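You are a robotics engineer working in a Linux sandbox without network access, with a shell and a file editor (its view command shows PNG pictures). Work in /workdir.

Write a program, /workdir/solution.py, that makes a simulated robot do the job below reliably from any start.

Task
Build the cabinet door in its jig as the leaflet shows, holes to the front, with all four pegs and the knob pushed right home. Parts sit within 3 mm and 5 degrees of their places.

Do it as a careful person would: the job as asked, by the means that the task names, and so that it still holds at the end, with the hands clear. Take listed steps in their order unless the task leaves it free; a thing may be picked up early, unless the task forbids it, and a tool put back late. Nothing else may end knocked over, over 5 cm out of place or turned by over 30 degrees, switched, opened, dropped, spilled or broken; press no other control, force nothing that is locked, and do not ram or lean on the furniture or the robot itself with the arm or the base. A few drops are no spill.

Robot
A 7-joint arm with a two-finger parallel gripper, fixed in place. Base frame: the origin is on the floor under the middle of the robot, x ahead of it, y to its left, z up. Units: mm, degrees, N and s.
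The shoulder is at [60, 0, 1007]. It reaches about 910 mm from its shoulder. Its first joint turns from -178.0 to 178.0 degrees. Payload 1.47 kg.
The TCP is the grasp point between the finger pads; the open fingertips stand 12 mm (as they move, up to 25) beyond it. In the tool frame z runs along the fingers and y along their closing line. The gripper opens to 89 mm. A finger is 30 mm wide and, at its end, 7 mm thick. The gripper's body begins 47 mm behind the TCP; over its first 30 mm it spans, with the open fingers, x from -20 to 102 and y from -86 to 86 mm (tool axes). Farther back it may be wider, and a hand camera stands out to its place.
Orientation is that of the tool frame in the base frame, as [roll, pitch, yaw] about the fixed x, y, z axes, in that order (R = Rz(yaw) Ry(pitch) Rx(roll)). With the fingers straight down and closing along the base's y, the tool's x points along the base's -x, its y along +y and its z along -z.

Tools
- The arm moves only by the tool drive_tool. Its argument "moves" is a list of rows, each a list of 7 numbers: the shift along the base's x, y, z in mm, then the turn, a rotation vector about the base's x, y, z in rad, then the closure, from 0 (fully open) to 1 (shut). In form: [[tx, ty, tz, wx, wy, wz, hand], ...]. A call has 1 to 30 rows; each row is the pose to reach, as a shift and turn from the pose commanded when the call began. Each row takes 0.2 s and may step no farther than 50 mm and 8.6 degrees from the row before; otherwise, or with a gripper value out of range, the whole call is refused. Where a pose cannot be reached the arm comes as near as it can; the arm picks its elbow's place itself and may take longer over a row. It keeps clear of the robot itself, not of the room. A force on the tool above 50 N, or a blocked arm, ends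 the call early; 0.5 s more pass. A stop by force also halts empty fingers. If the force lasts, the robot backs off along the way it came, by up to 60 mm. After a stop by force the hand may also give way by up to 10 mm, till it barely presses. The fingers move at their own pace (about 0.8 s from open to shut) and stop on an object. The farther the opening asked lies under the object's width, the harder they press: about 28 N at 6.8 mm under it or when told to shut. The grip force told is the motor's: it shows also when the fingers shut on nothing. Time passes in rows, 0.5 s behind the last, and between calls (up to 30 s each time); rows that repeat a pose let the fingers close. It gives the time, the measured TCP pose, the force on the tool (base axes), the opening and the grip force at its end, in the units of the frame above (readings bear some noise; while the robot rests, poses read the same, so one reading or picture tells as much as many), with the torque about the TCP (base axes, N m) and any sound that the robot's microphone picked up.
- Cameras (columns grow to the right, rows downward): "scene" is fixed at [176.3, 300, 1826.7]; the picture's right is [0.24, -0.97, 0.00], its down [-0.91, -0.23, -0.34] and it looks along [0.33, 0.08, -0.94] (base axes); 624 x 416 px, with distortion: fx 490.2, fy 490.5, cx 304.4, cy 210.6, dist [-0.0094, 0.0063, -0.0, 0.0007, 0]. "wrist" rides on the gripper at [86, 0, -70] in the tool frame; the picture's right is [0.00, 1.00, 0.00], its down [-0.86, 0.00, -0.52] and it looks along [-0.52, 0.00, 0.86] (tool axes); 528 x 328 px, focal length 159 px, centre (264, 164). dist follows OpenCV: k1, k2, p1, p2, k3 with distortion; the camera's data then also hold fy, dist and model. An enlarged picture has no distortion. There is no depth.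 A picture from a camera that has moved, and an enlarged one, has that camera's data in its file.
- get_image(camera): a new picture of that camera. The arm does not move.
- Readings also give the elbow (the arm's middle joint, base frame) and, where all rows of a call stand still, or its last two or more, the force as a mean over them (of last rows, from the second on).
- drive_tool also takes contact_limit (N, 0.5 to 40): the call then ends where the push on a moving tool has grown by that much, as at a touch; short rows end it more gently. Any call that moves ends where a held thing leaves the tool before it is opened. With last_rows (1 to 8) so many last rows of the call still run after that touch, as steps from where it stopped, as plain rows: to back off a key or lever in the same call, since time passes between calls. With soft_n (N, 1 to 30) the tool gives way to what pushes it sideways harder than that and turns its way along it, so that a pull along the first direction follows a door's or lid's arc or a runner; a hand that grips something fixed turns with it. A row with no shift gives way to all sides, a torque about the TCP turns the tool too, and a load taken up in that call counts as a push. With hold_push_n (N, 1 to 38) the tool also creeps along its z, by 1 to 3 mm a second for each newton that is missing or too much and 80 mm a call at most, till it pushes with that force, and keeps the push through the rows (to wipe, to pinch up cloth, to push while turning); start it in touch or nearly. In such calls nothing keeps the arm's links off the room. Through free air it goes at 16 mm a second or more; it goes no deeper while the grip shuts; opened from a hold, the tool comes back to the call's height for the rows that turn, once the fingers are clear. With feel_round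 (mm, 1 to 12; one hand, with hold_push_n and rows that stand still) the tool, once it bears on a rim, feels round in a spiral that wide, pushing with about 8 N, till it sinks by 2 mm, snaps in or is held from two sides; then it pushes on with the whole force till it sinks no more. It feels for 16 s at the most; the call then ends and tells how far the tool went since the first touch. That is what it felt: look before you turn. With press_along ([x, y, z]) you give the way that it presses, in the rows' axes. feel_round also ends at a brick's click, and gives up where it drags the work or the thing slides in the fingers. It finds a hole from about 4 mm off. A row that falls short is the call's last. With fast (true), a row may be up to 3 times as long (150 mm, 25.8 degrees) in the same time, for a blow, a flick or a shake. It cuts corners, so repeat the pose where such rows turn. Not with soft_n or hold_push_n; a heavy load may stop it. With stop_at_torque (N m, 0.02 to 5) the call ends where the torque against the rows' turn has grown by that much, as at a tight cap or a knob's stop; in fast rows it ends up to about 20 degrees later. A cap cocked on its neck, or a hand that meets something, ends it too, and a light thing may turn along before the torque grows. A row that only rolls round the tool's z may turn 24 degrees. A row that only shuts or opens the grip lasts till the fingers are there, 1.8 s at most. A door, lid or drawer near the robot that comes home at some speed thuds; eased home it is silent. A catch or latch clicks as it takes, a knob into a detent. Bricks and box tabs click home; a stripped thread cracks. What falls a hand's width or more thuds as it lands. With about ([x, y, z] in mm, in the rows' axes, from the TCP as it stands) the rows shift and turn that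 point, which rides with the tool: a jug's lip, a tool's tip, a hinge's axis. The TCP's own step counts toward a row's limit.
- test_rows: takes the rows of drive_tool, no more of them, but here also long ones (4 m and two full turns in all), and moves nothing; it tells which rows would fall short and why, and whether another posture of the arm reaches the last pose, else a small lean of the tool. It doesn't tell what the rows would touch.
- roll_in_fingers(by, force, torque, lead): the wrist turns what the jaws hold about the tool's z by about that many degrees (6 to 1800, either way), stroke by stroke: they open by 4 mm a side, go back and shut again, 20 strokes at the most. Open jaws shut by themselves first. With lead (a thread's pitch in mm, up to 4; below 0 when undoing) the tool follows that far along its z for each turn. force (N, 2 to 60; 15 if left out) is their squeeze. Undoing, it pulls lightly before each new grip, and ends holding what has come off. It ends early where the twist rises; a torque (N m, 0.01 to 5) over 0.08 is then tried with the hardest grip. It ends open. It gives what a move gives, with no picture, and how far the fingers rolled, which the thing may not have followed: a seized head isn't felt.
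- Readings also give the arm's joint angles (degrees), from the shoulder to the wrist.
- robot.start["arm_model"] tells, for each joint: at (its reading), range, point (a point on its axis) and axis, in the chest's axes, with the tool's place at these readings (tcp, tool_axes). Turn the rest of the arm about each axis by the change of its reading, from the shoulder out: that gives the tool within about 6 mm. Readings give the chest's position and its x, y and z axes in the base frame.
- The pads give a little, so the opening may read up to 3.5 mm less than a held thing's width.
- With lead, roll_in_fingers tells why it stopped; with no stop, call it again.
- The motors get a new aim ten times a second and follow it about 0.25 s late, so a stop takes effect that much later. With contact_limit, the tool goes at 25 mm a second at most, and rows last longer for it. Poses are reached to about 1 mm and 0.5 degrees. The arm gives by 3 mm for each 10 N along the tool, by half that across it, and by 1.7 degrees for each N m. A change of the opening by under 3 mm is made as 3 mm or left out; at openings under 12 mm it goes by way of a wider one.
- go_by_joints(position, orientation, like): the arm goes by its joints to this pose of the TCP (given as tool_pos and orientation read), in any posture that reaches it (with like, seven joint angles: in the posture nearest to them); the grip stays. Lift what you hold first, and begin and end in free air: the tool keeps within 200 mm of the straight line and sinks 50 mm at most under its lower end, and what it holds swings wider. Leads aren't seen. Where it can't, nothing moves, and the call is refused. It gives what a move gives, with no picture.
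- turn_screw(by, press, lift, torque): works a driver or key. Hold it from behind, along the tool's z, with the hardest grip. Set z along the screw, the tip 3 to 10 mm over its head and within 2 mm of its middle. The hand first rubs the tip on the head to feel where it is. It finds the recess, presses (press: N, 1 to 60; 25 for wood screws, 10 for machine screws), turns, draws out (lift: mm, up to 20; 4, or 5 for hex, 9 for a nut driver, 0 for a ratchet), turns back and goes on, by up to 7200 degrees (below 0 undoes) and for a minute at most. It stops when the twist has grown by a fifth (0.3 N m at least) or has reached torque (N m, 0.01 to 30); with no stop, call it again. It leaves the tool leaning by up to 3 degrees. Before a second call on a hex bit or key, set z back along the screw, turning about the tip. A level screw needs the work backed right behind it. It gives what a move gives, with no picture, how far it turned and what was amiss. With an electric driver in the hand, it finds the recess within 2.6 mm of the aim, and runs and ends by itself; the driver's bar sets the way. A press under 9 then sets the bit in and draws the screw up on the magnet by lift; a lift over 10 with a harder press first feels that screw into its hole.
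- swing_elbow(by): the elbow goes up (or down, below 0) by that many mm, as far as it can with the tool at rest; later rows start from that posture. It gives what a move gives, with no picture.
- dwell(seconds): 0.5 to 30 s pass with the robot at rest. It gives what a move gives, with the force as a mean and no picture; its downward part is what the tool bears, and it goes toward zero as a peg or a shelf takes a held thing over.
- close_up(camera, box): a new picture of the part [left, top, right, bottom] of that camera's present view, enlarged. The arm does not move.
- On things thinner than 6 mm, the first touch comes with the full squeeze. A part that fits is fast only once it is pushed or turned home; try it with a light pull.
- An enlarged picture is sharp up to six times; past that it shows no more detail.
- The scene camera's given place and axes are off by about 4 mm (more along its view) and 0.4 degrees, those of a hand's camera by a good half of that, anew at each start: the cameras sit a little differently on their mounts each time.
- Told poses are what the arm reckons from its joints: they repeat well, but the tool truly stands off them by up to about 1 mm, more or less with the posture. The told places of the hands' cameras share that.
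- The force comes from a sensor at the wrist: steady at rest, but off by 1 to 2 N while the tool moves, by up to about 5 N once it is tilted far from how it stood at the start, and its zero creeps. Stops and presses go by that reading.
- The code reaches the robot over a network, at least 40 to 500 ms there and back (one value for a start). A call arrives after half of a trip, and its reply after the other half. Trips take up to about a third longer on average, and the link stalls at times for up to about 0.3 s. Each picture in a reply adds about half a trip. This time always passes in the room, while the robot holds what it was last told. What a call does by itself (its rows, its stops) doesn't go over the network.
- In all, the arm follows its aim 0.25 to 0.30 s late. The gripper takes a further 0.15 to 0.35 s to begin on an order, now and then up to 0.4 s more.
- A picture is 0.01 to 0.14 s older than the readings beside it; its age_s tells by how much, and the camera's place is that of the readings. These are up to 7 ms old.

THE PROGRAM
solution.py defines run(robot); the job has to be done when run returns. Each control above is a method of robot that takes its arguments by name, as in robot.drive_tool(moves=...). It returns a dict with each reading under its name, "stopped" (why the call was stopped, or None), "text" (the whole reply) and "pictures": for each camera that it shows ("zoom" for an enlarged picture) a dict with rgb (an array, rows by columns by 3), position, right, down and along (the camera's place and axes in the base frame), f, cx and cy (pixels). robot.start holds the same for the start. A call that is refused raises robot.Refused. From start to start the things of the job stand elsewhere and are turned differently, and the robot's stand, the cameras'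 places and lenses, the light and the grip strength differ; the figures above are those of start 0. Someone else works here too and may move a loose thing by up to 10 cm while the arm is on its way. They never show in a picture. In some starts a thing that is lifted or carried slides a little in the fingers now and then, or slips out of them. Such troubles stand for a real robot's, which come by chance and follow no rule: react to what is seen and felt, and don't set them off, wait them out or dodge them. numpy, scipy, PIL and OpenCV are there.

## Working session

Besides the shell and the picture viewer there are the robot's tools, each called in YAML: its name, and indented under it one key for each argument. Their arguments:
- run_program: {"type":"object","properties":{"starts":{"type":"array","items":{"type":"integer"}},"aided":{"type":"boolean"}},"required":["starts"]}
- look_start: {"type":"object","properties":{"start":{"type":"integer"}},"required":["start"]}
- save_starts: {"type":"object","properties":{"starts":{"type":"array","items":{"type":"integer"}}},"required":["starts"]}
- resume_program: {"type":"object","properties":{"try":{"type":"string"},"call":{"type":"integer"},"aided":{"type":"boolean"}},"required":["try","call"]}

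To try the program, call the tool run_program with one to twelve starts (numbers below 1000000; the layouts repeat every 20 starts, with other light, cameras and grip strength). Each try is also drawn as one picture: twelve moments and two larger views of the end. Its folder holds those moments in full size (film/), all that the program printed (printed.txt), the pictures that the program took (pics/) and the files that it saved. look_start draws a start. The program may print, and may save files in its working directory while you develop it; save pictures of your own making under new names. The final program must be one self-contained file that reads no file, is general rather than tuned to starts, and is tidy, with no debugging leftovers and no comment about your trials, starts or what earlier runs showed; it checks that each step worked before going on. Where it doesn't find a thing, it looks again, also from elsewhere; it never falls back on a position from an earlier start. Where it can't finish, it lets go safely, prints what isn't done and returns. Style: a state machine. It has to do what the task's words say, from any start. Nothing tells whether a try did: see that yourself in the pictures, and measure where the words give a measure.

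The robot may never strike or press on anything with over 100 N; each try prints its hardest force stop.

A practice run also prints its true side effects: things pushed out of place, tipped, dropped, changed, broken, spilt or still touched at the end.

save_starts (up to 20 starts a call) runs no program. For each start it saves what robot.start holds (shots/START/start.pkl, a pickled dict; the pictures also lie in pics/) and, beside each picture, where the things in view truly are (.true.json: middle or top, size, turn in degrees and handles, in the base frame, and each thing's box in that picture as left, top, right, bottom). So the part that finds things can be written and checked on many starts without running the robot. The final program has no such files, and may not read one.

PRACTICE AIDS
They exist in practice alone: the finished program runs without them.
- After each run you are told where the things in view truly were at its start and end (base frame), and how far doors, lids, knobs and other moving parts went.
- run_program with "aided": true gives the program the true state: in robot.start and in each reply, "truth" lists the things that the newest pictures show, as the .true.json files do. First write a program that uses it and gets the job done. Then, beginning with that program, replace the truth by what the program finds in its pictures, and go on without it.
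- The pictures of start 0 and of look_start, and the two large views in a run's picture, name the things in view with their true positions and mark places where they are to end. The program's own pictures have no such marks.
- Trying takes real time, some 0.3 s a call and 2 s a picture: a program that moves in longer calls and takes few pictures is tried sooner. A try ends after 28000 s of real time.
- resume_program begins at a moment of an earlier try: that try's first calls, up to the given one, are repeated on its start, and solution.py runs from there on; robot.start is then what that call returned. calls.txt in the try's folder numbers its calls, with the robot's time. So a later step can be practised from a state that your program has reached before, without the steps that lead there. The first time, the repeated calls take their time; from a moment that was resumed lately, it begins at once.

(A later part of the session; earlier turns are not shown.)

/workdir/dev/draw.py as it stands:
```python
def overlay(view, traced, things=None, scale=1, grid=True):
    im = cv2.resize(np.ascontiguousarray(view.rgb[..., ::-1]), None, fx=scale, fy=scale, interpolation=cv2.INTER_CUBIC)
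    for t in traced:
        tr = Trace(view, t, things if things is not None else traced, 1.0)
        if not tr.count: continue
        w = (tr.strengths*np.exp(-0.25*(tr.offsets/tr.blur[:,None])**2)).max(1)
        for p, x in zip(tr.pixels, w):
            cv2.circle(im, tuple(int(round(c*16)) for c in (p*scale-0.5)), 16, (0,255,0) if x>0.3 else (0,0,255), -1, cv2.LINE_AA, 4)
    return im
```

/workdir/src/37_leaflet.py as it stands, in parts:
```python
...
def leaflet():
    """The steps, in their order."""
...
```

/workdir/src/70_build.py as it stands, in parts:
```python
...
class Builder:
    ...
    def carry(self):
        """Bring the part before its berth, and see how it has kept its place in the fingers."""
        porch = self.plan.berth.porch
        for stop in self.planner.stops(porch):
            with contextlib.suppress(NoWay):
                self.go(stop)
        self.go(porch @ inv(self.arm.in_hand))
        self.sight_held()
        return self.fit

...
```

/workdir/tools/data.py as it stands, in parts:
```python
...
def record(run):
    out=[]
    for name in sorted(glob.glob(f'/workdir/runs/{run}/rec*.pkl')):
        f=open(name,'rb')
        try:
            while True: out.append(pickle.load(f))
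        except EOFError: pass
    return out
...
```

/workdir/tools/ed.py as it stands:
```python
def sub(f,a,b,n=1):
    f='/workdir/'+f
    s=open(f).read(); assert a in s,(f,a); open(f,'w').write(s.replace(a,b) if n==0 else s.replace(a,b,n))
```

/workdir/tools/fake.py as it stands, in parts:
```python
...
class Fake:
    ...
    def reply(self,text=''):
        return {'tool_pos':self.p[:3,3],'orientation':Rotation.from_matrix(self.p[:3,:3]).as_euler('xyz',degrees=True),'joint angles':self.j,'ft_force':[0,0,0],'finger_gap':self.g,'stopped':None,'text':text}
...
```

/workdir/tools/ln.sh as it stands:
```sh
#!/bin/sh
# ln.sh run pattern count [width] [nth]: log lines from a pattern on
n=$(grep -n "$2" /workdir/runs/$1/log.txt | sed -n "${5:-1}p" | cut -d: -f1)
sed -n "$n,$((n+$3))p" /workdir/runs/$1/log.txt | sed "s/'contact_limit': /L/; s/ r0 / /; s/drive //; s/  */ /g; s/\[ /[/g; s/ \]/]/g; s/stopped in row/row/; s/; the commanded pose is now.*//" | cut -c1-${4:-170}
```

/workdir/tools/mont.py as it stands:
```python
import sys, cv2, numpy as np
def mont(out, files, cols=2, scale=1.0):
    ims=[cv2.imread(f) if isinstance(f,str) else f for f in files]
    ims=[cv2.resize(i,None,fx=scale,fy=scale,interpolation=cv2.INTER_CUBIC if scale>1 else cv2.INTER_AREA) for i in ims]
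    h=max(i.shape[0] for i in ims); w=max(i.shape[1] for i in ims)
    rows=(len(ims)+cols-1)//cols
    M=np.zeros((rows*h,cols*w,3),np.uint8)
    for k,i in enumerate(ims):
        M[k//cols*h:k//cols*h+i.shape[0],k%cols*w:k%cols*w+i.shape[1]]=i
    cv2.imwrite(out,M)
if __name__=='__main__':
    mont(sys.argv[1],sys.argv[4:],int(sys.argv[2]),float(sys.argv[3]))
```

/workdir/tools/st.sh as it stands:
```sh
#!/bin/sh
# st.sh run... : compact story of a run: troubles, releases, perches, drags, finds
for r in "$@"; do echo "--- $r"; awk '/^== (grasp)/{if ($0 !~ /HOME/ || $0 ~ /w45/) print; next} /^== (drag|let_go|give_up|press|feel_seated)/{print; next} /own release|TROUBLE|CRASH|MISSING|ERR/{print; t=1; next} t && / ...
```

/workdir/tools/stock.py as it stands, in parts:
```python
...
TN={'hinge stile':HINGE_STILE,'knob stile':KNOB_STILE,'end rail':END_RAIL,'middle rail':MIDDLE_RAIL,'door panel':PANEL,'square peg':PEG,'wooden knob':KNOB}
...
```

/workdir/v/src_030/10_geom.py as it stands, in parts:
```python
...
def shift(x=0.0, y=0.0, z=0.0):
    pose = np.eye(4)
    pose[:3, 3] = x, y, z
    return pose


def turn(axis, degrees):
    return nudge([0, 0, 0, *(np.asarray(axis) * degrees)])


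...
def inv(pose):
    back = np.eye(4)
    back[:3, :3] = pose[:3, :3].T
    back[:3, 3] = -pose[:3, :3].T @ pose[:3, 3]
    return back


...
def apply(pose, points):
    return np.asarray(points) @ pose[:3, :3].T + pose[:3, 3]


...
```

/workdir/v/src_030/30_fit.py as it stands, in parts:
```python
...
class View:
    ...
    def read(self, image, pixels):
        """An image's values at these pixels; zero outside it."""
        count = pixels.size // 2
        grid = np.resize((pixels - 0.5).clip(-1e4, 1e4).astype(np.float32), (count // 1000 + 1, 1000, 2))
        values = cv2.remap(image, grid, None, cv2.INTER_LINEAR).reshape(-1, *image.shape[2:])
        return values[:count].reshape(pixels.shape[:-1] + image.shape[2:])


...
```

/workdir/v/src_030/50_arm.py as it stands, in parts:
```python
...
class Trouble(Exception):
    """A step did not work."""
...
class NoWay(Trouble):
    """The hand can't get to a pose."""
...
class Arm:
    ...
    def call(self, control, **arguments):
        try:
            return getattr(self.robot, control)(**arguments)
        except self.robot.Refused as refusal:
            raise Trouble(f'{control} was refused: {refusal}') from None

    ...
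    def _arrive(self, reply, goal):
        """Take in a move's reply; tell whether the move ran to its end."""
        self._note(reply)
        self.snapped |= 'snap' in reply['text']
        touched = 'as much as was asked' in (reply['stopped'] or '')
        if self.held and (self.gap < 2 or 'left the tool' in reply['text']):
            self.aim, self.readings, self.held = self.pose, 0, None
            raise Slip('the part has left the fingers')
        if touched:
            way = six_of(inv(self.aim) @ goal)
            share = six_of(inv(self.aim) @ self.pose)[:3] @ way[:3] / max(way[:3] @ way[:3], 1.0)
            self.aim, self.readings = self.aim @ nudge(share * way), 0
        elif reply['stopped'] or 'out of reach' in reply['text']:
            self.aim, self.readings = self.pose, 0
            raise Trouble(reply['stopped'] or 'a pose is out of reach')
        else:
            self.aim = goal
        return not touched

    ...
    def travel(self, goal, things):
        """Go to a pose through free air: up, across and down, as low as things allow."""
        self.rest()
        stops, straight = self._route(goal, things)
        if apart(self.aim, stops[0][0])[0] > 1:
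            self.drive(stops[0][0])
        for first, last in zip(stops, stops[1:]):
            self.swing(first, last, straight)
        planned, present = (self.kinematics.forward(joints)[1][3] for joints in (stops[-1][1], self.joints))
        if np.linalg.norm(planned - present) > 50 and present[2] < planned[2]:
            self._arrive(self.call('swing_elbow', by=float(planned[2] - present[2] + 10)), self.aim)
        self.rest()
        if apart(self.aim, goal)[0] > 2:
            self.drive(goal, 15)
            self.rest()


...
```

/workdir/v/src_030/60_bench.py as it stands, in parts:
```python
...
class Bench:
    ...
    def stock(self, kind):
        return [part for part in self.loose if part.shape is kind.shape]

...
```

run_program:
  starts: [240,241,242,252,254,256,257,249,253]
  aided: true

```text
start 240: the program ran to its end; ended at 872 s after 443 calls; force stops 0; side effects: none; picture: runs/033_start240/film.png
truly, at the start (base frame, mm): hinge stile middle [404.0, 416.0, 762.0], turned -43.0 degrees; knob stile middle [344.0, 390.0, 762.0], turned -48.0 degrees; end rail middle [212.0, 559.0, 829.0], turned -45.0 degrees; middle rail middle [269.0, 615.0, 829.0], turned -45.0 degrees; end rail middle [325.0, 672.0, 829.0], turned 135.0 degrees; door panel middle [636.0, 269.0, 808.0], turned -45.0 degrees; door panel middle [686.0, 318.0, 808.0], turned -45.0 degrees; square peg middle [527.0, 244.0, 766.0], turned -45.0 degrees; square peg middle [550.0, 215.0, 766.0], turned -43.0 degrees; square peg middle [583.0, 187.0, 766.0], turned -45.0 degrees; square peg middle [607.0, 159.0, 766.0], turned -42.0 degrees; wooden knob middle [649.0, 122.0, 772.0], turned -45.0 degrees
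truly, at the end (base frame, mm): hinge stile middle [484.0, 484.0, 802.0], turned -45.0 degrees; knob stile middle [483.0, 485.0, 957.0], turned -45.0 degrees; end rail middle [393.0, 575.0, 880.0], turned -45.0 degrees; middle rail middle [483.0, 485.0, 880.0], turned -45.0 degrees; end rail middle [574.0, 395.0, 880.0], turned 135.0 degrees; door panel middle [438.0, 530.0, 879.0], turned 135.0 degrees; door panel middle [528.0, 440.0, 879.0], turned -45.0 degrees; square peg middle [386.0, 567.0, 950.0], turned -45.0 degrees; square peg middle [386.0, 567.0, 810.0], turned -45.0 degrees; square peg middle [567.0, 387.0, 950.0], turned -45.0 degrees; square peg middle [566.0, 387.0, 810.0], turned -45.0 degrees; wooden knob middle [520.0, 423.0, 961.0], turned 122.0 degrees
The door is built.

start 241: the program ran to its end; ended at 882 s after 505 calls; force stops 0; side effects: none; picture: runs/033_start241/film.png
truly, at the start (base frame, mm): hinge stile middle [439.0, 244.0, 762.0], turned -46.0 degrees; knob stile middle [407.0, 179.0, 762.0], turned -46.0 degrees; end rail middle [247.0, 382.0, 829.0], turned -45.0 degrees; middle rail middle [304.0, 438.0, 829.0], turned -45.0 degrees; end rail middle [361.0, 495.0, 829.0], turned 135.0 degrees; door panel middle [672.0, 92.0, 808.0], turned -45.0 degrees; door panel middle [721.0, 142.0, 808.0], turned -45.0 degrees; square peg middle [561.0, 69.0, 766.0], turned -40.0 degrees; square peg middle [590.0, 39.0, 766.0], turned -45.0 degrees; square peg middle [619.0, 11.0, 766.0], turned -45.0 degrees; square peg middle [647.0, -18.0, 766.0], turned -45.0 degrees; wooden knob middle [739.0, -82.0, 760.0], turned -42.0 degrees
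truly, at the end (base frame, mm): hinge stile middle [519.0, 307.0, 802.0], turned -45.0 degrees; knob stile middle [519.0, 307.0, 957.0], turned -45.0 degrees; end rail middle [429.0, 398.0, 880.0], turned -45.0 degrees; middle rail middle [519.0, 307.0, 880.0], turned -45.0 degrees; end rail middle [610.0, 217.0, 880.0], turned 135.0 degrees; door panel middle [473.0, 353.0, 879.0], turned -45.0 degrees; door panel middle [563.0, 263.0, 879.0], turned -45.0 degrees; square peg middle [421.0, 390.0, 950.0], turned -45.0 degrees; square peg middle [421.0, 390.0, 810.0], turned 135.0 degrees; square peg middle [602.0, 210.0, 810.0], turned -45.0 degrees; square peg middle [602.0, 210.0, 950.0], turned -45.0 degrees; wooden knob middle [556.0, 245.0, 961.0], turned -45.0 degrees
The door is built.

start 242: the program ran to its end; ended at 704 s after 461 calls; force stops 0; side effects: none; picture: runs/033_start242/film.png
truly, at the start (base frame, mm): hinge stile middle [379.0, 268.0, 762.0], turned -47.0 degrees; knob stile middle [296.0, 252.0, 762.0], turned -46.0 degrees; end rail middle [141.0, 417.0, 829.0], turned -45.0 degrees; middle rail middle [198.0, 474.0, 829.0], turned -45.0 degrees; end rail middle [254.0, 530.0, 829.0], turned 135.0 degrees; door panel middle [566.0, 127.0, 808.0], turned -45.0 degrees; door panel middle [615.0, 177.0, 808.0], turned -45.0 degrees; square peg middle [462.0, 100.0, 766.0], turned -52.0 degrees; square peg middle [489.0, 69.0, 766.0], turned -40.0 degrees; square peg middle [517.0, 37.0, 766.0], turned -40.0 degrees; square peg middle [541.0, 23.0, 766.0], turned -47.0 degrees; wooden knob middle [614.0, -63.0, 760.0], turned -64.0 degrees
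truly, at the end (base frame, mm): hinge stile middle [413.0, 343.0, 802.0], turned -45.0 degrees; knob stile middle [413.0, 343.0, 957.0], turned -45.0 degrees; end rail middle [323.0, 433.0, 880.0], turned -45.0 degrees; middle rail middle [413.0, 343.0, 880.0], turned -45.0 degrees; end rail middle [503.0, 253.0, 880.0], turned 135.0 degrees; door panel middle [367.0, 389.0, 879.0], turned -45.0 degrees; door panel middle [458.0, 298.0, 879.0], turned -45.0 degrees; square peg middle [316.0, 425.0, 950.0], turned -45.0 degrees; square peg middle [496.0, 245.0, 950.0], turned -45.0 degrees; square peg middle [496.0, 245.0, 810.0], turned -45.0 degrees; square peg middle [316.0, 425.0, 810.0], turned 135.0 degrees; wooden knob middle [450.0, 281.0, 961.0], turned -45.0 degrees
The door is built.

start 252: the program ran to its end; ended at 635 s after 415 calls; force stops 0; side effects: none; picture: runs/033_start252/film.png
truly, at the start (base frame, mm): hinge stile middle [531.0, 331.0, 762.0], turned -41.0 degrees; knob stile middle [463.0, 247.0, 762.0], turned -48.0 degrees; end rail middle [318.0, 453.0, 829.0], turned -45.0 degrees; middle rail middle [375.0, 509.0, 829.0], turned -45.0 degrees; end rail middle [431.0, 566.0, 829.0], turned 135.0 degrees; door panel middle [742.0, 163.0, 808.0], turned -45.0 degrees; door panel middle [792.0, 212.0, 808.0], turned -45.0 degrees; square peg middle [630.0, 138.0, 766.0], turned -48.0 degrees; square peg middle [661.0, 110.0, 766.0], turned -45.0 degrees; square peg middle [692.0, 77.0, 766.0], turned -51.0 degrees; square peg middle [720.0, 53.0, 766.0], turned -44.0 degrees; wooden knob middle [818.0, -41.0, 751.0], turned 37.0 degrees
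truly, at the end (base frame, mm): hinge stile middle [590.0, 378.0, 802.0], turned -45.0 degrees; knob stile middle [591.0, 378.0, 957.0], turned -45.0 degrees; end rail middle [500.0, 468.0, 880.0], turned -45.0 degrees; middle rail middle [590.0, 378.0, 880.0], turned -45.0 degrees; end rail middle [681.0, 288.0, 880.0], turned 135.0 degrees; door panel middle [545.0, 423.0, 879.0], turned -45.0 degrees; door panel middle [635.0, 333.0, 879.0], turned -45.0 degrees; square peg middle [492.0, 461.0, 810.0], turned -45.0 degrees; square peg middle [673.0, 280.0, 810.0], turned -45.0 degrees; square peg middle [493.0, 460.0, 950.0], turned -44.0 degrees; square peg middle [674.0, 280.0, 950.0], turned -45.0 degrees; wooden knob middle [627.0, 316.0, 961.0], turned -126.0 degrees
The door is built.

start 254: the program ran to its end; ended at 818 s after 517 calls; force stops 0; side effects: none; picture: runs/033_start254/film.png
truly, at the start (base frame, mm): hinge stile middle [522.0, 332.0, 762.0], turned -40.0 degrees; knob stile middle [491.0, 266.0, 762.0], turned -42.0 degrees; end rail middle [318.0, 453.0, 829.0], turned -45.0 degrees; middle rail middle [375.0, 509.0, 829.0], turned -45.0 degrees; end rail middle [431.0, 566.0, 829.0], turned 135.0 degrees; door panel middle [742.0, 163.0, 808.0], turned -45.0 degrees; door panel middle [792.0, 212.0, 808.0], turned -45.0 degrees; square peg middle [633.0, 138.0, 766.0], turned -45.0 degrees; square peg middle [649.0, 116.0, 766.0], turned -45.0 degrees; square peg middle [689.0, 81.0, 766.0], turned -45.0 degrees; square peg middle [708.0, 61.0, 766.0], turned -45.0 degrees; wooden knob middle [788.0, -9.0, 751.0], turned 180.0 degrees
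truly, at the end (base frame, mm): hinge stile middle [590.0, 378.0, 802.0], turned -45.0 degrees; knob stile middle [590.0, 378.0, 957.0], turned -45.0 degrees; end rail middle [500.0, 468.0, 880.0], turned -45.0 degrees; middle rail middle [590.0, 378.0, 880.0], turned -45.0 degrees; end rail middle [681.0, 288.0, 880.0], turned 135.0 degrees; door panel middle [546.0, 422.0, 879.0], turned -45.0 degrees; door panel middle [635.0, 333.0, 879.0], turned -45.0 degrees; square peg middle [673.0, 280.0, 810.0], turned -45.0 degrees; square peg middle [492.0, 461.0, 810.0], turned -45.0 degrees; square peg middle [674.0, 280.0, 950.0], turned -45.0 degrees; square peg middle [493.0, 460.0, 950.0], turned -45.0 degrees; wooden knob middle [627.0, 316.0, 961.0], turned -46.0 degrees
carry: a pose is out of reach
carry: a pose is out of reach
The door is built.

start 256: the program ran to its end; ended at 702 s after 417 calls; force stops 0; side effects: none; picture: runs/033_start256/film.png
truly, at the start (base frame, mm): hinge stile middle [414.0, 409.0, 762.0], turned -48.0 degrees; knob stile middle [339.0, 367.0, 762.0], turned -47.0 degrees; end rail middle [212.0, 559.0, 829.0], turned -45.0 degrees; middle rail middle [269.0, 615.0, 829.0], turned -45.0 degrees; end rail middle [325.0, 672.0, 829.0], turned 135.0 degrees; door panel middle [636.0, 269.0, 808.0], turned -45.0 degrees; door panel middle [686.0, 318.0, 808.0], turned -45.0 degrees; square peg middle [519.0, 246.0, 766.0], turned -48.0 degrees; square peg middle [543.0, 225.0, 766.0], turned -46.0 degrees; square peg middle [576.0, 194.0, 766.0], turned -41.0 degrees; square peg middle [612.0, 159.0, 766.0], turned -45.0 degrees; wooden knob middle [683.0, 85.0, 751.0], turned -176.0 degrees
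truly, at the end (base frame, mm): hinge stile middle [484.0, 484.0, 802.0], turned -45.0 degrees; knob stile middle [484.0, 484.0, 957.0], turned -45.0 degrees; end rail middle [394.0, 574.0, 880.0], turned -45.0 degrees; middle rail middle [484.0, 484.0, 880.0], turned -45.0 degrees; end rail middle [574.0, 394.0, 880.0], turned 135.0 degrees; door panel middle [439.0, 529.0, 879.0], turned 135.0 degrees; door panel middle [528.0, 440.0, 879.0], turned -45.0 degrees; square peg middle [386.0, 567.0, 810.0], turned -45.0 degrees; square peg middle [567.0, 387.0, 810.0], turned -45.0 degrees; square peg middle [385.0, 567.0, 950.0], turned -45.0 degrees; square peg middle [566.0, 387.0, 950.0], turned -45.0 degrees; wooden knob middle [520.0, 422.0, 961.0], turned -45.0 degrees
The door is built.

start 257: the program ran to its end; ended at 816 s after 451 calls; force stops 0; side effects: none; picture: runs/033_start257/film.png
truly, at the start (base frame, mm): hinge stile middle [412.0, 447.0, 762.0], turned -50.0 degrees; knob stile middle [387.0, 373.0, 762.0], turned -52.0 degrees; end rail middle [212.0, 559.0, 829.0], turned -45.0 degrees; middle rail middle [269.0, 615.0, 829.0], turned -45.0 degrees; end rail middle [325.0, 672.0, 829.0], turned 135.0 degrees; door panel middle [636.0, 269.0, 808.0], turned -45.0 degrees; door panel middle [686.0, 318.0, 808.0], turned -45.0 degrees; square peg middle [530.0, 240.0, 766.0], turned -54.0 degrees; square peg middle [555.0, 216.0, 766.0], turned -45.0 degrees; square peg middle [583.0, 187.0, 766.0], turned -45.0 degrees; square peg middle [610.0, 160.0, 766.0], turned -60.0 degrees; wooden knob middle [660.0, 82.0, 751.0], turned -2.0 degrees
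truly, at the end (base frame, mm): hinge stile middle [484.0, 485.0, 802.0], turned -45.0 degrees; knob stile middle [483.0, 485.0, 957.0], turned -45.0 degrees; end rail middle [393.0, 575.0, 880.0], turned -45.0 degrees; middle rail middle [484.0, 485.0, 880.0], turned -45.0 degrees; end rail middle [574.0, 395.0, 880.0], turned 135.0 degrees; door panel middle [438.0, 530.0, 879.0], turned 135.0 degrees; door panel middle [528.0, 440.0, 879.0], turned -45.0 degrees; square peg middle [566.0, 387.0, 810.0], turned -45.0 degrees; square peg middle [386.0, 567.0, 810.0], turned 135.0 degrees; square peg middle [385.0, 568.0, 950.0], turned -45.0 degrees; square peg middle [566.0, 388.0, 950.0], turned -45.0 degrees; wooden knob middle [520.0, 423.0, 961.0], turned -45.0 degrees
The door is built.

start 249: the program ran to its end; ended at 622 s after 412 calls; force stops 0; side effects: none; picture: runs/033_start249/film.png
truly, at the start (base frame, mm): hinge stile middle [388.0, 302.0, 762.0], turned -46.0 degrees; knob stile middle [394.0, 234.0, 762.0], turned -45.0 degrees; end rail middle [212.0, 417.0, 829.0], turned -45.0 degrees; middle rail middle [269.0, 474.0, 829.0], turned -45.0 degrees; end rail middle [325.0, 530.0, 829.0], turned 135.0 degrees; door panel middle [636.0, 127.0, 808.0], turned -45.0 degrees; door panel middle [686.0, 177.0, 808.0], turned -45.0 degrees; square peg middle [525.0, 110.0, 766.0], turned -67.0 degrees; square peg middle [559.0, 65.0, 766.0], turned -48.0 degrees; square peg middle [591.0, 39.0, 766.0], turned -41.0 degrees; square peg middle [612.0, 18.0, 766.0], turned -45.0 degrees; wooden knob middle [688.0, -80.0, 751.0], turned 138.0 degrees
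truly, at the end (base frame, mm): hinge stile middle [484.0, 343.0, 802.0], turned -45.0 degrees; knob stile middle [484.0, 343.0, 957.0], turned -45.0 degrees; end rail middle [394.0, 433.0, 880.0], turned -45.0 degrees; middle rail middle [484.0, 344.0, 880.0], turned -45.0 degrees; end rail middle [574.0, 254.0, 880.0], turned 135.0 degrees; door panel middle [439.0, 389.0, 879.0], turned -45.0 degrees; door panel middle [529.0, 299.0, 879.0], turned -45.0 degrees; square peg middle [567.0, 245.0, 810.0], turned -45.0 degrees; square peg middle [386.0, 426.0, 810.0], turned -45.0 degrees; square peg middle [567.0, 246.0, 950.0], turned -45.0 degrees; square peg middle [387.0, 426.0, 950.0], turned -45.0 degrees; wooden knob middle [521.0, 281.0, 961.0], turned 135.0 degrees
The door is built.

start 253: the program ran to its end; ended at 776 s after 469 calls; force stops 0; side effects: none; picture: runs/033_start253/film.png
truly, at the start (base frame, mm): hinge stile middle [343.0, 344.0, 762.0], turned -43.0 degrees; knob stile middle [278.0, 289.0, 762.0], turned -50.0 degrees; end rail middle [141.0, 488.0, 829.0], turned -45.0 degrees; middle rail middle [198.0, 545.0, 829.0], turned -45.0 degrees; end rail middle [254.0, 601.0, 829.0], turned 135.0 degrees; door panel middle [566.0, 198.0, 808.0], turned -45.0 degrees; door panel middle [615.0, 248.0, 808.0], turned -45.0 degrees; square peg middle [451.0, 176.0, 766.0], turned -50.0 degrees; square peg middle [484.0, 145.0, 766.0], turned -45.0 degrees; square peg middle [507.0, 122.0, 766.0], turned -53.0 degrees; square peg middle [532.0, 103.0, 766.0], turned -47.0 degrees; wooden knob middle [612.0, -2.0, 751.0], turned -12.0 degrees
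truly, at the end (base frame, mm): hinge stile middle [413.0, 413.0, 802.0], turned -45.0 degrees; knob stile middle [413.0, 414.0, 957.0], turned -45.0 degrees; end rail middle [323.0, 504.0, 880.0], turned -45.0 degrees; middle rail middle [414.0, 413.0, 880.0], turned -45.0 degrees; end rail middle [504.0, 323.0, 880.0], turned 135.0 degrees; door panel middle [368.0, 459.0, 879.0], turned -45.0 degrees; door panel middle [458.0, 368.0, 879.0], turned -45.0 degrees; square peg middle [315.0, 496.0, 810.0], turned -45.0 degrees; square peg middle [496.0, 316.0, 810.0], turned -45.0 degrees; square peg middle [316.0, 496.0, 950.0], turned -45.0 degrees; square peg middle [497.0, 316.0, 950.0], turned -45.0 degrees; wooden knob middle [450.0, 351.0, 961.0], turned 135.0 degrees
carry: the part has left the fingers
The door is built.
```

```bash
cd /workdir; cp -r src v/src_033; ls runs/033_start254 | grep -v "^m[0-9]"; sh tools/st.sh 033_start254 033_start253; sh tools/ln.sh 033_start254 "== grasp knob cpu" 62 200 | grep -v TRUE
```

```text
calls.txt
film
film.png
log.txt
pics
printed.txt
rec0.pkl
rec1.pkl
rec2.pkl
solution.py
--- 033_start254
== grasp right rail cpu 44 grip w45 c15 gap 61 [-0. 0.3 -0.95] HOME
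!! TROUBLE a pose is out of reach
 TRUE square peg [217.7 -141.2 78.] y-0 t90
!! TROUBLE a pose is out of reach
 TRUE square peg [214.9 -139.8 78.] y-1 t89
== grasp knob cpu 92 grip w28 c40 gap 38 [0.44 -0.19 -0.88] perch
--- 033_start253
!! TROUBLE the part has left the fingers
 found KNOB_STILE 0.54 [-9. -198. 10. 90. -5. -5.] err [-1. -0.3 0.5]
== grasp knob stile cpu 89 grip w45 c45 gap 61 [-0. 0. -1.] perch
 TRUE knob stile [-8.2 -197.6 10.] y-6 t180
== grasp knob cpu 92 grip w28 c40 gap 38 [0.44 -0.19 -0.88] perch
 #458 t734 n1 [0. 0. 0.] -> [387.9 -92.8 87.8] F [0 -1 0] gap 38.1 
 #459 t736 n1 [-2.1 -1.5 0.5] r1 -> [386. -95.4 87.9] F [0 0 0] gap 38.1 
 #460 t739 n3 [26.4 -11.3 -52.7] {L8.0} -> [412.5 -106.1 35.3] F [0 0 0] gap 38.1 
 #461 t741 n7 [0. -0. -6.] {L4.0} -> [412.1 -106. 33.5] F [0 0 2] gap 38.1 row 7: touch 
 #462 t742 n1 [0. -0. 1.4] -> [411.9 -105.8 34.] F [0 0 0] gap 38.1 
 #463 t743 n1 [0. 0. 0.] -> [412. -105.8 34.1] F [0 0 0] gap 27.9 
 #464 t745 n2 [0. -0. 35.] {L38.0} -> [411.6 -105.6 69.8] F [0 0 0] gap 27.9 
== carry knob cpu 92 
 #465 t746 n2 [-0. -0. 25.] -> [411.4 -105.6 94.7] F [0 -1 0] gap 27.9 
 #466 t750 n15 [-61. -7.3 5.6] r103 -> [350.6 -113.6 99.8] F [0 0 0] gap 27.9 
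 #467 t754 n15 [-60. -7.7 5.8] r104 -> [290.6 -120.9 106.2] F [1 -1 0] gap 27.9 
 #468 t756 n3 [-18.5 -23.6 50.] -> [271.9 -145.3 154.8] F [0 0 0] gap 27.9 
 #469 t757 n5 [-171.9 8.8 33.4] -> [100.5 -136.9 188.9] F [1 0 0] gap 27.9 
 #470 t760 n9 [-0.1 0.3 -124.8] -> [100.3 -135.4 64.1] F [0 0 1] gap 27.9 
 M058 sight 0.65 KNOB at [100. -110.1 38.5] d [0. -0.2 1.] [0.1 0.1 0.2] err [-0.3 -0.1 -0.5] host [0. 0.4 -0. 0.3 -0. 0.] proud 28.1
== fit knob cpu 93 
 #473 t762 n1 [-0.2 0.3 -21.7] {L6.0} -> [100.2 -136. 42.8] F [1 -1 0] gap 27.9 
 M059 sight 0.64 KNOB at [99.9 -110.1 17.8] d [-0.1 0.4 0.3] [-0. 0.1 0.3] err [-0.4 -0.1 -0.2] host [0. 0.4 -0. 0.3 -0. 0.] proud 7.3
 #476 t764 n1 [-0.1 -0.3 0.] {L6.0} -> [100.2 -135.6 42.9] F [0 0 0] gap 27.9 
 #477 t766 n6 [0. 0. -7.8] {L5.0} -> [100.3 -135.2 36.5] F [0 -2 4] gap 27.9 
== release knob cpu 93 
 #478 t767 n1 [0. 0. 0.] -> [100. -135.4 34.6] F [0 0 1] gap 43.5 
 #479 t769 n5 [-0.2 -0.7 60.] -> [99.6 -137. 94.8] F [0 0 0] gap 43.5 
== approach knob cpu 93 
 #480 t771 n5 [-0. 0. 125.] -> [99.4 -136.6 219.2] F [0 -1 0] gap 43.5 
 #481 t774 n13 [-0.9 11.8 -67.7] r90 -> [99.2 -124.5 151.9] F [0 0 1] gap 43.5 
 #482 t777 n13 [1.2 1.5 -65.6] r90 -> [99.3 -122.8 86.6] F [0 0 1] gap 43.5 
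 M060 confirm True 60/ 59 KNOB at [104.3 -109.3 11.7] d [4.2 0.4 0.8] [0.8 -12.7 10.4] err [-1. -0. 0.7]
== grasp knob cpu 93 grip w28 c4 gap 44 [-0.03 -0. -1.] HOME
 #484 t779 n1 [0. 0. 0.] -> [100.4 -122.9 86.6] F [0 0 0] gap 43.5 
 #485 t780 n2 [7.9 0.5 0.8] r6 -> [107.8 -122.2 87.] F [0 0 0] gap 43.5 
 #486 t783 n3 [-1.7 -0.1 -60.] {L8.0} -> [106.6 -122.9 26.9] F [0 0 1] gap 43.5 
 #487 t785 n1 [0. 0. 0.] -> [106.6 -122.9 27.1] F [0 0 1] gap 27.6 
 #488 t787 n2 [-0. 0. 35.] {L38.0} -> [106.6 -122.8 62.3] F [0 0 0] gap 27.6 
== carry knob cpu 93 
 #489 t788 n1 [0. -0. 25.] -> [106.3 -123. 86.2] F [0 0 0] gap 27.6 
 #490 t790 n4 [-36.2 18.1 145.6] r19 -> [69.8 -104.4 232.5] F [0 0 1] gap 27.6 
 M061 sight 0.57 KNOB at [70.5 -86.2 222.2] d [0.7 0.7 0.7] [-0. 0. 0.] err [-0.2 -0.3 0.2] host [0. -0.7 0.1 -0.2 0. -0.] proud 68.3
== fit knob cpu 94 
 #493 t793 n2 [-0.6 49.5 -0.4] {L6.0} -> [69.2 -54.4 232.1] F [0 0 1] gap 27.6 
 M062 sight 0.56 KNOB at [69.4 -36.7 221.] d [-0.7 -0.5 -0.8] [0. -0. 0.] err [-0.7 0.4 -0.] host [-0.1 -0.1 0.2 0.1 0. 0.1] proud 18.2
 #496 t795 n1 [0.6 -0.3 0.7] {L6.0} -> [70.5 -55.2 233.2] F [0 0 0] gap 27.6 
 #497 t796 n1 [-0. 22. 0.1] {L6.0} -> [70. -33.1 232.6] F [0 0 0] gap 27.6 
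```

```bash
cd /workdir && n=$(grep -n "TROUBLE" runs/033_start254/log.txt | head -1 | cut -d: -f1); sed -n "$((n-14)),$((n+52))p" runs/033_start254/log.txt | grep -v TRUE | sed "s/'contact_limit': /L/; s/ r0 / /; s/drive //; s/  */ /g; s/\[ /[/g; s/ \]/]/g" | cut -c1-400; cat src/40_kin.py
```

```text
 #328 t553 n1 [0. 0. 0.] -> [308. -165.6 41.5] F [0 0 0] gap 8.1 
 #329 t555 n2 [-0. 0. 35.] {L38.0} -> [307.3 -165.7 76.5] F [0 0 0] gap 8.1 
== carry upper left peg cpu 82 
 #330 t556 n2 [-0. 0. 25.] -> [307.4 -165.6 101.9] F [0 0 0] gap 8.1 
 #331 t558 n2 [-16.8 45.6 -5.7] -> [290.7 -119.8 95.7] F [0 0 1] gap 8.1 
 #332 t559 swing -> [290.7 -119.9 95.6] F [0 0 1] gap 8.1 [23 36 -22 97 49 39 105]
 #333 t564 n12 [-418.1 11.4 130.3] -> [-126.6 -108.2 225.6] F [0 0 0] gap 8.1 
 #334 t565 swing -> [-126.9 -108.3 225.5] F [0 0 0] gap 8.1 out of reach, approached as far as the arm can: row 1 [119 91 -115 122 96 95 134]
!! TROUBLE a pose is out of reach
== recover upper left peg cpu 82 
== carry upper left peg cpu 83 
 #335 t569 n13 [342.2 -56.7 -132.] -> [216.8 -166.3 93.9] F [0 0 0] gap 8.1 
 #336 t571 swing -> [216. -164.3 94.5] F [0 0 0] gap 8.1 [38 24 -31 118 56 32 100]
 #337 t573 n2 [-0.3 -0.4 -25.5] -> [214. -165.8 68.2] F [0 0 0] gap 8.1 
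 M044 sight 0.63 PEG at [214.2 -140.4 53.2] d [0.1 0.3 0.9] [0.1 -0. 0.] err [-0.7 0.8 0.2] host [-1. 0.5 0.2 0.3 0. -0.] proud 27.5
== fit upper left peg cpu 83 
 #340 t575 n1 [-0.6 0.2 -20.7] {L6.0} -> [213.6 -165.5 48.2] F [0 0 1] gap 8.1 
 M045 sight 0.67 PEG at [214. -140.3 32.9] d [0.2 -0.2 -0.4] [0. -0. 0.] err [-0.9 0.9 -0.1] host [-0.7 0.3 0. 0.3 0. -0.] proud 7.3
 #343 t577 n1 [0.3 0.2 0.] {L6.0} -> [214.6 -165.7 48.2] F [0 0 1] gap 8.1 
 #344 t579 n5 [-0. 0. -7.4] {L5.0} -> [214.4 -165.3 41.2] F [0 0 1] gap 8.1 
== release upper left peg cpu 83 
 #345 t580 n1 [0. 0. 0.] -> [213.2 -165.5 41.4] F [-1 -1 4] gap 24.0 
 #346 t582 n4 [-0.2 -25.5 54.3] -> [213.5 -190.3 94.6] F [0 0 0] gap 24.0 
== approach upper left peg cpu 83 
 #347 t583 n2 [0.7 0.3 52.2] -> [214.6 -190.9 148.] F [1 0 1] gap 24.0 
 #348 t584 swing -> [214.6 -190.8 147.5] F [0 0 0] gap 24.0 [40 14 -35 122 45 34 107]
 #349 t586 n4 [0. 0.1 -50.1] -> [215.1 -190.9 96.9] F [0 0 1] gap 24.0 
 M046 confirm True 84/ 83 PEG at [213.9 -140.2 25.9] d [-0.9 -0.4 0.4] [0.3 0.1 0.3] err [-1. -0.4 -0.1]
== grasp upper left peg cpu 84 grip w8 c9 gap 24 [-0. 0.43 -0.9] HOME
 #351 t587 n1 [0. 0. 0.] -> [214.9 -190.9 96.9] F [0 0 1] gap 24.0 
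 #352 t588 n1 [-0.5 -0.6 0.2] -> [213.7 -190.7 97.1] F [0 0 1] gap 24.0 
 #353 t591 n3 [-0.2 25.6 -54.3] {L8.0} -> [214.1 -165.2 42.4] F [0 0 1] gap 24.0 
 #354 t593 n6 [0. -0. -6.] {L4.0} -> [214.1 -165.6 41.2] F [0 0 1] gap 24.0 stopped in row 4: touch 
 #355 t594 n1 [-0. 0. 0.6] -> [214. -165.4 41.3] F [0 0 1] gap 24.0 
 #356 t595 n1 [0. 0. 0.] -> [213.8 -165.3 42.4] F [0 0 1] gap 8.1 
 #357 t597 n2 [0. 0. 35.] {L38.0} -> [214.1 -166. 77.2] F [0 0 0] gap 8.1 
== carry upper left peg cpu 84 
 #358 t598 n1 [0. -0. 25.] -> [213.7 -165.8 101.9] F [0 0 1] gap 8.1 
 #359 t600 n2 [-0. 45.8 -6.9] -> [213.8 -119.6 94.9] F [0 0 1] gap 8.1 
 #360 t600 swing -> [214.2 -119.6 94.8] F [0 0 1] gap 8.1 [34 29 -24 110 52 32 107]
 #361 t606 n10 [-341.7 11.2 131.] -> [-126.4 -108.5 224.8] F [0 0 1] gap 8.1 
 #362 t607 swing -> [-126.4 -108.5 224.9] F [0 0 1] gap 8.1 out of reach, approached as far as the arm can: row 1 [118 92 -116 123 97 96 133]
!! TROUBLE a pose is out of reach
== recover upper left peg cpu 85 
== carry upper left peg cpu 85 
 #363 t612 n14 [341.7 -56.5 -131.4] -> [213.4 -164.3 94.7] F [0 0 0] gap 8.1 
 #364 t614 swing -> [213.5 -164.9 94.8] F [0 0 0] gap 8.1 [44 26 -38 118 60 33 98]
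 #365 t615 n2 [0.9 -0.1 -25.6] -> [213.9 -164.3 68.8] F [0 0 1] gap 8.1 
# ---------------------------------------------------------------------------
# The arm's kinematics
# ---------------------------------------------------------------------------

class Kinematics:
    EASE = np.array([0.1, 0.1, 0.4, 0.1, 0.45, 0.1, 0.05])    # dislike of each joint's departure
    EASY = np.array([0.0, 20.0, 0.0, 100.0, 0.0, 50.0, 0.0])
    MARGINS = np.array([22, 22, 22, 12, 22, 22, 9])           # how far each joint should stay from its ends
    AMENDS = np.array([1, 1, 0, 1, 0, 0.7, 0])                # how readily each joint departs from an even turn
    # The middle joints' readings from which postures are sought; the last two turn the wrist over, for a level hand.
    SEEDS = [(20, 0, 100, 0, 50), (0, 0, 140, 130, 55), (0, 0, 140, -130, 55)]
    MAST = np.array([-90.0, 165.0])                           # the pole on the robot's stand
    STRAIGHT = 33.0                                           # the elbow's reading near full stretch
    NEAREST = 170.0                                           # how near the wrist may come to the first axis

    def __init__(self, start):
        model = start['arm_model']
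        chest = frame(*start['chest axes'], start['chest position'])
        self.at = np.array(model['at'])
        self.low, self.high = np.array(model['range']).T
        self.low[3] = self.STRAIGHT
        self.points = apply(chest, model['point'])
        self.axes = unit(np.array(model['axis'])) @ chest[:3, :3].T
        self.tool = chest @ frame(*model['tool_axes'], model['tcp'])
        self.wrist = apply(inv(self.tool), self.points[4])
        self.stretch = np.linalg.norm(self.forward(self.low)[1][4] - self.points[1])

    def forward(self, joints):
        """The tool's pose, and a point and the axis of each joint."""
        pose, points, axes = np.eye(4), [], []
        for point, axis, angle in zip(self.points, self.axes, joints - self.at):
            points.append(apply(pose, point))
            axes.append(pose[:3, :3] @ axis)
            step = turn(axis, angle)
            step[:3, 3] = point - step[:3, :3] @ point
            pose = pose @ step
        return pose @ self.tool, np.array(points), np.array(axes)

    def strain(self, joints, relax=True):
        """Residuals that grow in awkward postures and near the joints' ends, and their slopes."""
        margins = self.MARGINS if relax else 5
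        over = joints - np.clip(joints, self.low + margins, self.high - margins)
        residuals = np.r_[relax * self.EASE * (joints - self.EASY), 3 * over]
        return residuals, np.vstack([np.diag(relax * self.EASE), np.diag(3.0 * (over != 0))])

    def solve(self, goal, joints, relax=True):
        """A posture for a pose: the easiest found from these joints, or else the nearest; or None."""
        joints = np.array(joints, float)
        for _ in range(40):
            pose, points, axes = self.forward(joints)
            miss = np.r_[goal[:3, 3] - pose[:3, 3], 5 * six_of(goal @ inv(pose))[3:]]
            slopes = np.vstack([np.radians(np.cross(axes, pose[:3, 3] - points)).T, 5 * axes.T])
            residuals, eases = self.strain(joints, relax)
            normal = 30 * slopes.T @ slopes + eases.T @ eases + 0.5 * np.eye(7)
            step = np.linalg.solve(normal, 30 * slopes.T @ miss - eases.T @ residuals)
            size = np.abs(step).max()
            joints += step * min(1.0, 25 / max(size, 1e-9))
            if size < 0.2:
                break
        by_mast = relax and np.linalg.norm(points[3, :2] - self.MAST) < 135
        return joints if np.linalg.norm(miss) < 3 and self.allows(joints, points) and not by_mast else None

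    def allows(self, joints, points):
        room = np.minimum(joints - self.low, self.high - joints).min()
        return room > 3 and np.linalg.norm((points[4] - points[0])[:2]) > self.NEAREST

    def way(self, first, last, count, straight):
        """The postures from one to another by even turns; if `straight`, amended to keep the TCP on its line."""
        line = np.linspace(*(self.forward(joints)[0][:3, 3] for joints in (first, last)), count)
        for joints, place in zip(np.linspace(first, last, count), line):
            for _ in range(4 * straight):
                pose, points, axes = self.forward(joints)
                slopes = np.radians(np.cross(axes, pose[:3, 3] - points)).T * self.AMENDS
                pull = np.linalg.solve(slopes @ slopes.T + 12 * np.eye(3), place - pose[:3, 3])
                joints = joints + self.AMENDS * (pull @ slopes)
            yield joints

    def slack(self, goal):
        """How much farther than a pose the arm would reach at full stretch."""
        x, y, z = apply(inv(goal), self.points[1])
        return self.stretch - np.hypot(np.hypot(x, y) - np.hypot(*self.wrist[:2]), z - self.wrist[2])

    def postures(self, goal):
        """(cost, joints) of the postures that reach a pose, the easiest first."""
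        if self.slack(goal) < 0:
            return []
        bearing = heading(apply(goal, [0, 0, -200]) - self.points[0])
        found, level = [], goal[2, 2] > -0.4
        for seed, roll in itertools.product(self.SEEDS if level else self.SEEDS[:1], (-120, 120)):
            joints = self.solve(goal, [bearing, *seed, roll])
            if joints is None or max(abs(joints[2]), abs(joints[0] - bearing)) > (55 if level else 85):
                continue
            if all(np.abs(joints - other).max() > 10 for _, other in found):
                found.append((np.linalg.norm(self.strain(joints)[0]), joints))
        return sorted(found, key=lambda entry: entry[0])
```

```bash
cd /workdir && python3 - <<'E'
exec(open('tools/data.py').read())
R=record('033_start254')
last=None
for k,(c,a,r) in enumerate(R[1:],1):
    if c=='close_up': continue
    j=np.array(r['joint angles'])
    if 195<k<440 and (last is None or np.abs(j-last).max()>14 or c=='swing_elbow'):
        print(k,c[:5],len(a['moves']) if 'moves' in a else round(a['by']),j.round().astype(int),np.round(r['elbow']).astype(int),'OOR'*('out of reach' in r['text'])); last=j
E
grep -c "swing" runs/03[3]*/log.txt runs/02[789]*/log.txt | tr '\n' ' ' | sed 's/runs\///g; s/\/log.txt//g; s/_start/_/g'
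```

```text
196 drive 3 [ 40  29   3  71 -26  80  92] [ 203  122 1238] 
197 drive 6 [ 24  14   8 118  -3  47  75] [ 169   57 1278] 
206 drive 5 [29 26  8 77 -4 78 82] [ 209   91 1248] 
209 drive 3 [32 41  7 53 -5 87 82] [ 253  128 1195] 
221 drive 14 [ 10   9  -6 120  31  35 116] [ 156   11 1289] 
225 drive 3 [  8  28   1 118  47  20 101] [ 242   26 1241] 
232 drive 9 [ 71  16 -20 135  22   6 165] [ 119  113 1276] 
239 drive 1 [ 72  27 -24 118  30  14 161] [ 135  162 1245] 
252 drive 8 [ 31  18 -23 124  52  28 101] [ 187   53 1271] 
253 swing 12 [ 31  18 -23 124  51  28 101] [ 187   53 1271] 
264 swing 13 [ 33  27 -22 112  50  29 109] [ 218   79 1247] 
266 swing 12 [ 42  21 -22 119  45  24 119] [ 184   85 1264] 
287 drive 1 [ 42  33 -22 105  43  28 125] [ 222  120 1226] 
316 drive 7 [ 22  25 -22 113  50  34  97] [ 225   45 1251] 
317 swing 12 [ 22  25 -22 113  50  33  97] [ 224   45 1251] 
320 swing 13 [ 20  26 -24 108  47  38  99] [ 228   39 1249] 
332 swing 14 [ 23  36 -22  97  49  39 105] [ 263   64 1215] 
333 drive 12 [ 118   94 -117  122   98   98  134] [ -35  282 1012] 
334 swing 294 [ 119   91 -115  122   96   95  134] [ -41  280 1024] OOR
335 drive 13 [ 73  87 -95 116 110  92  93] [ 194  265 1029] 
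336 swing 241 [ 38  24 -31 118  56  32 100] [ 205   79 1255] 
348 swing 12 [ 40  14 -35 122  45  34 107] [ 166   49 1281] 
353 drive 3 [ 32  30 -24 117  66  27  91] [ 231   83 1236] 
359 drive 2 [ 36  30 -28 110  54  33 106] [ 223   90 1239] 
360 swing 16 [ 34  29 -24 110  52  32 107] [ 225   83 1241] 
361 drive 10 [ 118   92 -116  123   97   96  133] [ -38  281 1020] 
362 swing 287 [ 118   92 -116  123   97   96  133] [ -38  281 1019] OOR
363 drive 14 [ 74  88 -96 116 110  93  94] [ 192  266 1022] 
364 swing 247 [ 44  26 -38 118  60  33  98] [ 201   92 1253] 
376 swing 14 [ 47  16 -42 122  48  35 105] [ 165   60 1279] 
381 drive 3 [ 38  32 -30 116  68  30  90] [ 229   97 1232] 
388 swing 19 [ 36  30 -28 110  54  32 105] [ 223   90 1239] 
389 drive 10 [139  25 -96 126  42  37 153] [   3  118 1274] 
390 swing 32 [145  14 -99 128  24  31 165] [  39   78 1293] 
393 drive 3 [116  21 -73 117  33  35 160] [  54  128 1276] 
416 drive 11 [ 40  32 -44 111  64  43  91] [ 228   93 1235] 
417 swing 27 [ 28  28 -30 112  56  37  95] [ 228   60 1246] 
428 swing 18 [ 26  35 -24 100  50  37 106] [ 255   72 1220] 
429 drive 6 [ 47   9 -29 115  26  37 135] [ 141   49 1289] 
436 drive 1 [ 44  22 -26  98  30  42 138] [ 186   91 1261] 
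033_240:4 033_241:6 033_242:4 033_249:5 033_252:12 033_253:5 033_254:20 033_256:4 033_257:5 027_100:2 027_116:4 027_117:4 027_122:4 027_123:9 027_129:4 027_132:11 027_138:1 028_140:3 028_141:6 028_144:6 028_145:1 028_146:5 028_147:1 028_148:5 028_150:3 028_151:1 029_152:3 029_153:2 029_154:16 029_155:3 029_156:3 029_157:4 029_159:1 029_162:4 029_163:1 
```

```bash
cd /workdir && python3 - <<'E'
exec(open('tools/ed.py').read())
sub('src/50_arm.py',"""            self._arrive(self.call('swing_elbow', by=float(planned[2] - present[2] + 10)), self.aim)
""","""            with contextlib.suppress(NoWay):
                self._arrive(self.call('swing_elbow', by=float(planned[2] - present[2] + 10)), self.aim)
""")
sub('src/50_arm.py',"""            raise Trouble(reply['stopped'] or 'a pose is out of reach')
""","""            raise Trouble(reply['stopped']) if reply['stopped'] else NoWay('a pose is out of reach')
""")
E
grep -n "NoWay" src/*.py; cat > tools/verdict.py <<'E'
# verdict.py RUN... : last true places of the parts against their seats (aided runs)
import sys; __name__='x'; A_=sys.argv[1:]
exec(open('/workdir/tools/stock.py').read())
for run in A_:
    R=record(run); m=[t for c in R[1:30] for t in c[2].get('truth') or [] if t['name']=='middle rail'][0]; Y_=turn(Z,round(m['yaw']/45)*45)
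    J=shift(*(np.array(m['centre'])-apply(Y_,[-245,-60,89])))@Y_
    T=[t for c in R[-4:] for t in c[2].get('truth') or [] if t['name'] in TN]; out=[]
    for st in leaflet():
        e=min([apply(inv(J),t['centre'])-st.seat[:3,3] for t in T if TN[t['name']] is st.kind.shape] or [np.full(3,99.)],key=np.linalg.norm)
        out.append('%.1f'%np.linalg.norm(e) if np.linalg.norm(e)<2.2 else '%s%s'%(st.name,e.round(1)))
    print(run,' '.join(out))
E
python3 tools/verdict.py $(ls runs | grep "^033\|^028\|^027")
```

```text
src/50_arm.py:13:class NoWay(Trouble):
src/50_arm.py:84:            raise Trouble(reply['stopped']) if reply['stopped'] else NoWay('a pose is out of reach')
src/50_arm.py:203:        raise NoWay('there is no free way' if postures else 'a pose is out of reach')
src/50_arm.py:215:            with contextlib.suppress(NoWay):
src/70_build.py:170:            with contextlib.suppress(NoWay):
027_start100 0.9 1.6 1.1 1.3 1.8 0.9 1.2 0.9 1.3 1.8 1.1 1.1
027_start116 0.9 1.5 1.1 0.8 1.7 2.0 1.9 0.9 1.3 1.6 1.1 1.8
027_start117 1.2 1.6 1.9 1.3 1.8 1.8 1.9 0.9 1.3 upper left peg[-2.2  0.3  0. ] 1.3 2.0
027_start122 0.9 0.6 0.7 0.8 0.8 0.9 0.9 0.7 0.3 0.9 1.1 1.1
027_start123 0.9 0.6 0.7 1.0 0.8 0.9 0.6 0.7 0.3 1.0 0.3 1.1
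027_start129 0.9 0.6 0.7 0.8 0.8 1.4 0.9 0.9 0.7 0.9 1.3 1.8
027_start132 0.9 0.6 0.7 0.2 0.8 2.0 0.9 0.9 0.3 0.9 1.1 1.1
027_start138 0.9 0.6 0.7 0.8 0.8 0.6 1.2 1.0 1.1 0.9 1.1 1.1
028_start140 0.9 1.6 1.1 0.8 1.8 2.0 1.2 0.9 0.3 1.8 1.1 2.0
028_start141 1.2 0.8 0.7 0.2 0.7 0.6 0.9 1.0 1.1 0.9 1.1 1.1
028_start144 0.6 0.6 0.4 1.0 0.7 0.6 0.6 0.7 1.3 1.6 1.3 1.5
028_start145 0.9 0.6 0.4 0.2 1.4 0.9 0.9 0.4 0.9 0.9 1.1 1.1
028_start146 0.9 0.6 0.7 0.8 1.7 0.9 0.9 0.9 0.3 0.9 1.1 1.8
028_start147 0.9 0.8 1.1 0.2 1.8 0.9 1.2 0.9 1.1 0.9 1.1 1.1
028_start148 0.9 0.8 0.9 1.3 0.7 1.3 1.2 0.9 1.1 1.8 1.1 1.5
028_start150 0.5 0.5 1.0 0.5 2.1 1.7 0.5 0.7 0.7 0.7 0.7 1.0
028_start151 0.6 0.6 0.4 0.2 0.7 0.6 0.6 1.0 1.3 1.0 1.7 1.1
033_start240 0.9 1.6 1.9 1.3 1.8 2.0 1.9 0.9 1.3 0.9 1.1 2.0
033_start241 0.9 0.8 0.7 0.2 1.8 2.0 0.9 0.9 1.1 0.9 1.1 1.1
033_start242 0.9 0.6 0.7 0.8 1.8 0.9 0.9 0.7 0.3 0.7 0.3 1.1
033_start249 0.9 0.6 1.1 1.3 1.1 1.3 0.9 0.9 0.3 1.0 1.1 1.1
033_start252 0.9 0.6 0.7 0.2 0.8 0.9 0.6 0.9 0.3 0.7 1.3 1.1
033_start253 1.4 0.6 1.2 1.0 0.8 1.4 0.9 0.4 0.3 0.7 1.3 1.5
033_start254 0.9 0.6 0.7 0.2 1.4 0.9 0.9 0.9 0.3 0.7 1.3 1.1
033_start256 0.9 0.6 0.7 0.8 0.8 2.0 0.9 0.9 1.1 1.6 1.3 1.8
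033_start257 1.2 1.6 1.1 1.3 1.8 2.0 1.9 0.9 1.3 upper left peg[-2.2  0.3  0. ] upper right peg[-2.  1.  0.] 2.0
```

```bash
cd /workdir && python3 - <<'E'
exec(open('tools/ed.py').read())
sub('tools/verdict.py',"    T=[t for","    u,v,_=J[:3,3]@Y_[:3,:3]; J=Y_@shift(round(u/50)*50,685+round((v-685)/50)*50,740)\n    T=[t for")
sub('tools/verdict.py',"        out.append(","        E.setdefault(st.name,[]).append(e); out.append(")
sub('tools/verdict.py',"for run in A_:","E={}\nfor run in A_:")
sub('tools/verdict.py',"    print(run,' '.join(out))","    print(run,'worst',max(out,key=lambda o:(len(o),o)),[o for o in out if len(o)>3][1:] or '')\nif len(A_)>15:\n    for k,e in E.items(): print(k,np.mean(e,0),np.std(e,0),np.abs(e).max(0))")
E
python3 tools/verdict.py $(ls runs | grep "^033\|^028\|^027") | tr '\n' '~' | sed 's/ ~0[0-9]*_start/, /g; s/worst //g' | tr '~' '\n'
```

```text
027_start100 1.6, 116 1.7, 117 1.9, 122 1.4, 123 1.4, 129 1.5, 132 1.8, 138 1.5, 140 1.7, 141 1.2, 144 1.2, 145 1.4, 146 1.5, 147 2.1, 148 1.8, 150 2.1, 151 1.2, 240 1.7, 241 1.9, 242 1.9, 249 1.5, 252 1.5, 253 1.5, 254 1.6, 256 1.7, 257 2.0 
hinge stile [-0.25 -0.43 -0.5 ] [0.3  0.31 0.  ] [0.8  0.93 0.5 ]
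left rail [-0.37 -0.41  0.  ] [0.56 0.24 0.  ] [1.19 1.23 0.  ]
middle rail [-0.34 -0.24  0.  ] [0.58 0.39 0.  ] [1.41 0.93 0.  ]
right rail [-0.22 -0.16  0.  ] [0.63 0.33 0.  ] [1.43 0.73 0.  ]
left panel [-0.37 -0.5  -0.5 ] [0.94 0.35 0.  ] [1.81 1.23 0.5 ]
right panel [-0.6 -0.5 -0.5] [0.76 0.35 0.  ] [1.62 1.23 0.5 ]
knob stile [-0.49 -0.3  -0.5 ] [0.62 0.33 0.  ] [1.41 0.93 0.5 ]
lower left peg [-0.34  0.36  0.  ] [0.44 0.26 0.  ] [0.99 0.88 0.  ]
lower right peg [-0.14  0.5   0.  ] [0.59 0.26 0.  ] [0.93 1.08 0.  ]
upper left peg [-0.6   0.47  0.  ] [0.77 0.43 0.  ] [1.9  1.38 0.  ]
upper right peg [-0.28  0.91  0.  ] [0.65 0.29 0.  ] [1.63 1.38 0.  ]
knob [-0.49 -0.31 -1.  ] [0.55 0.3  0.  ] [1.41 0.91 1.  ]
```

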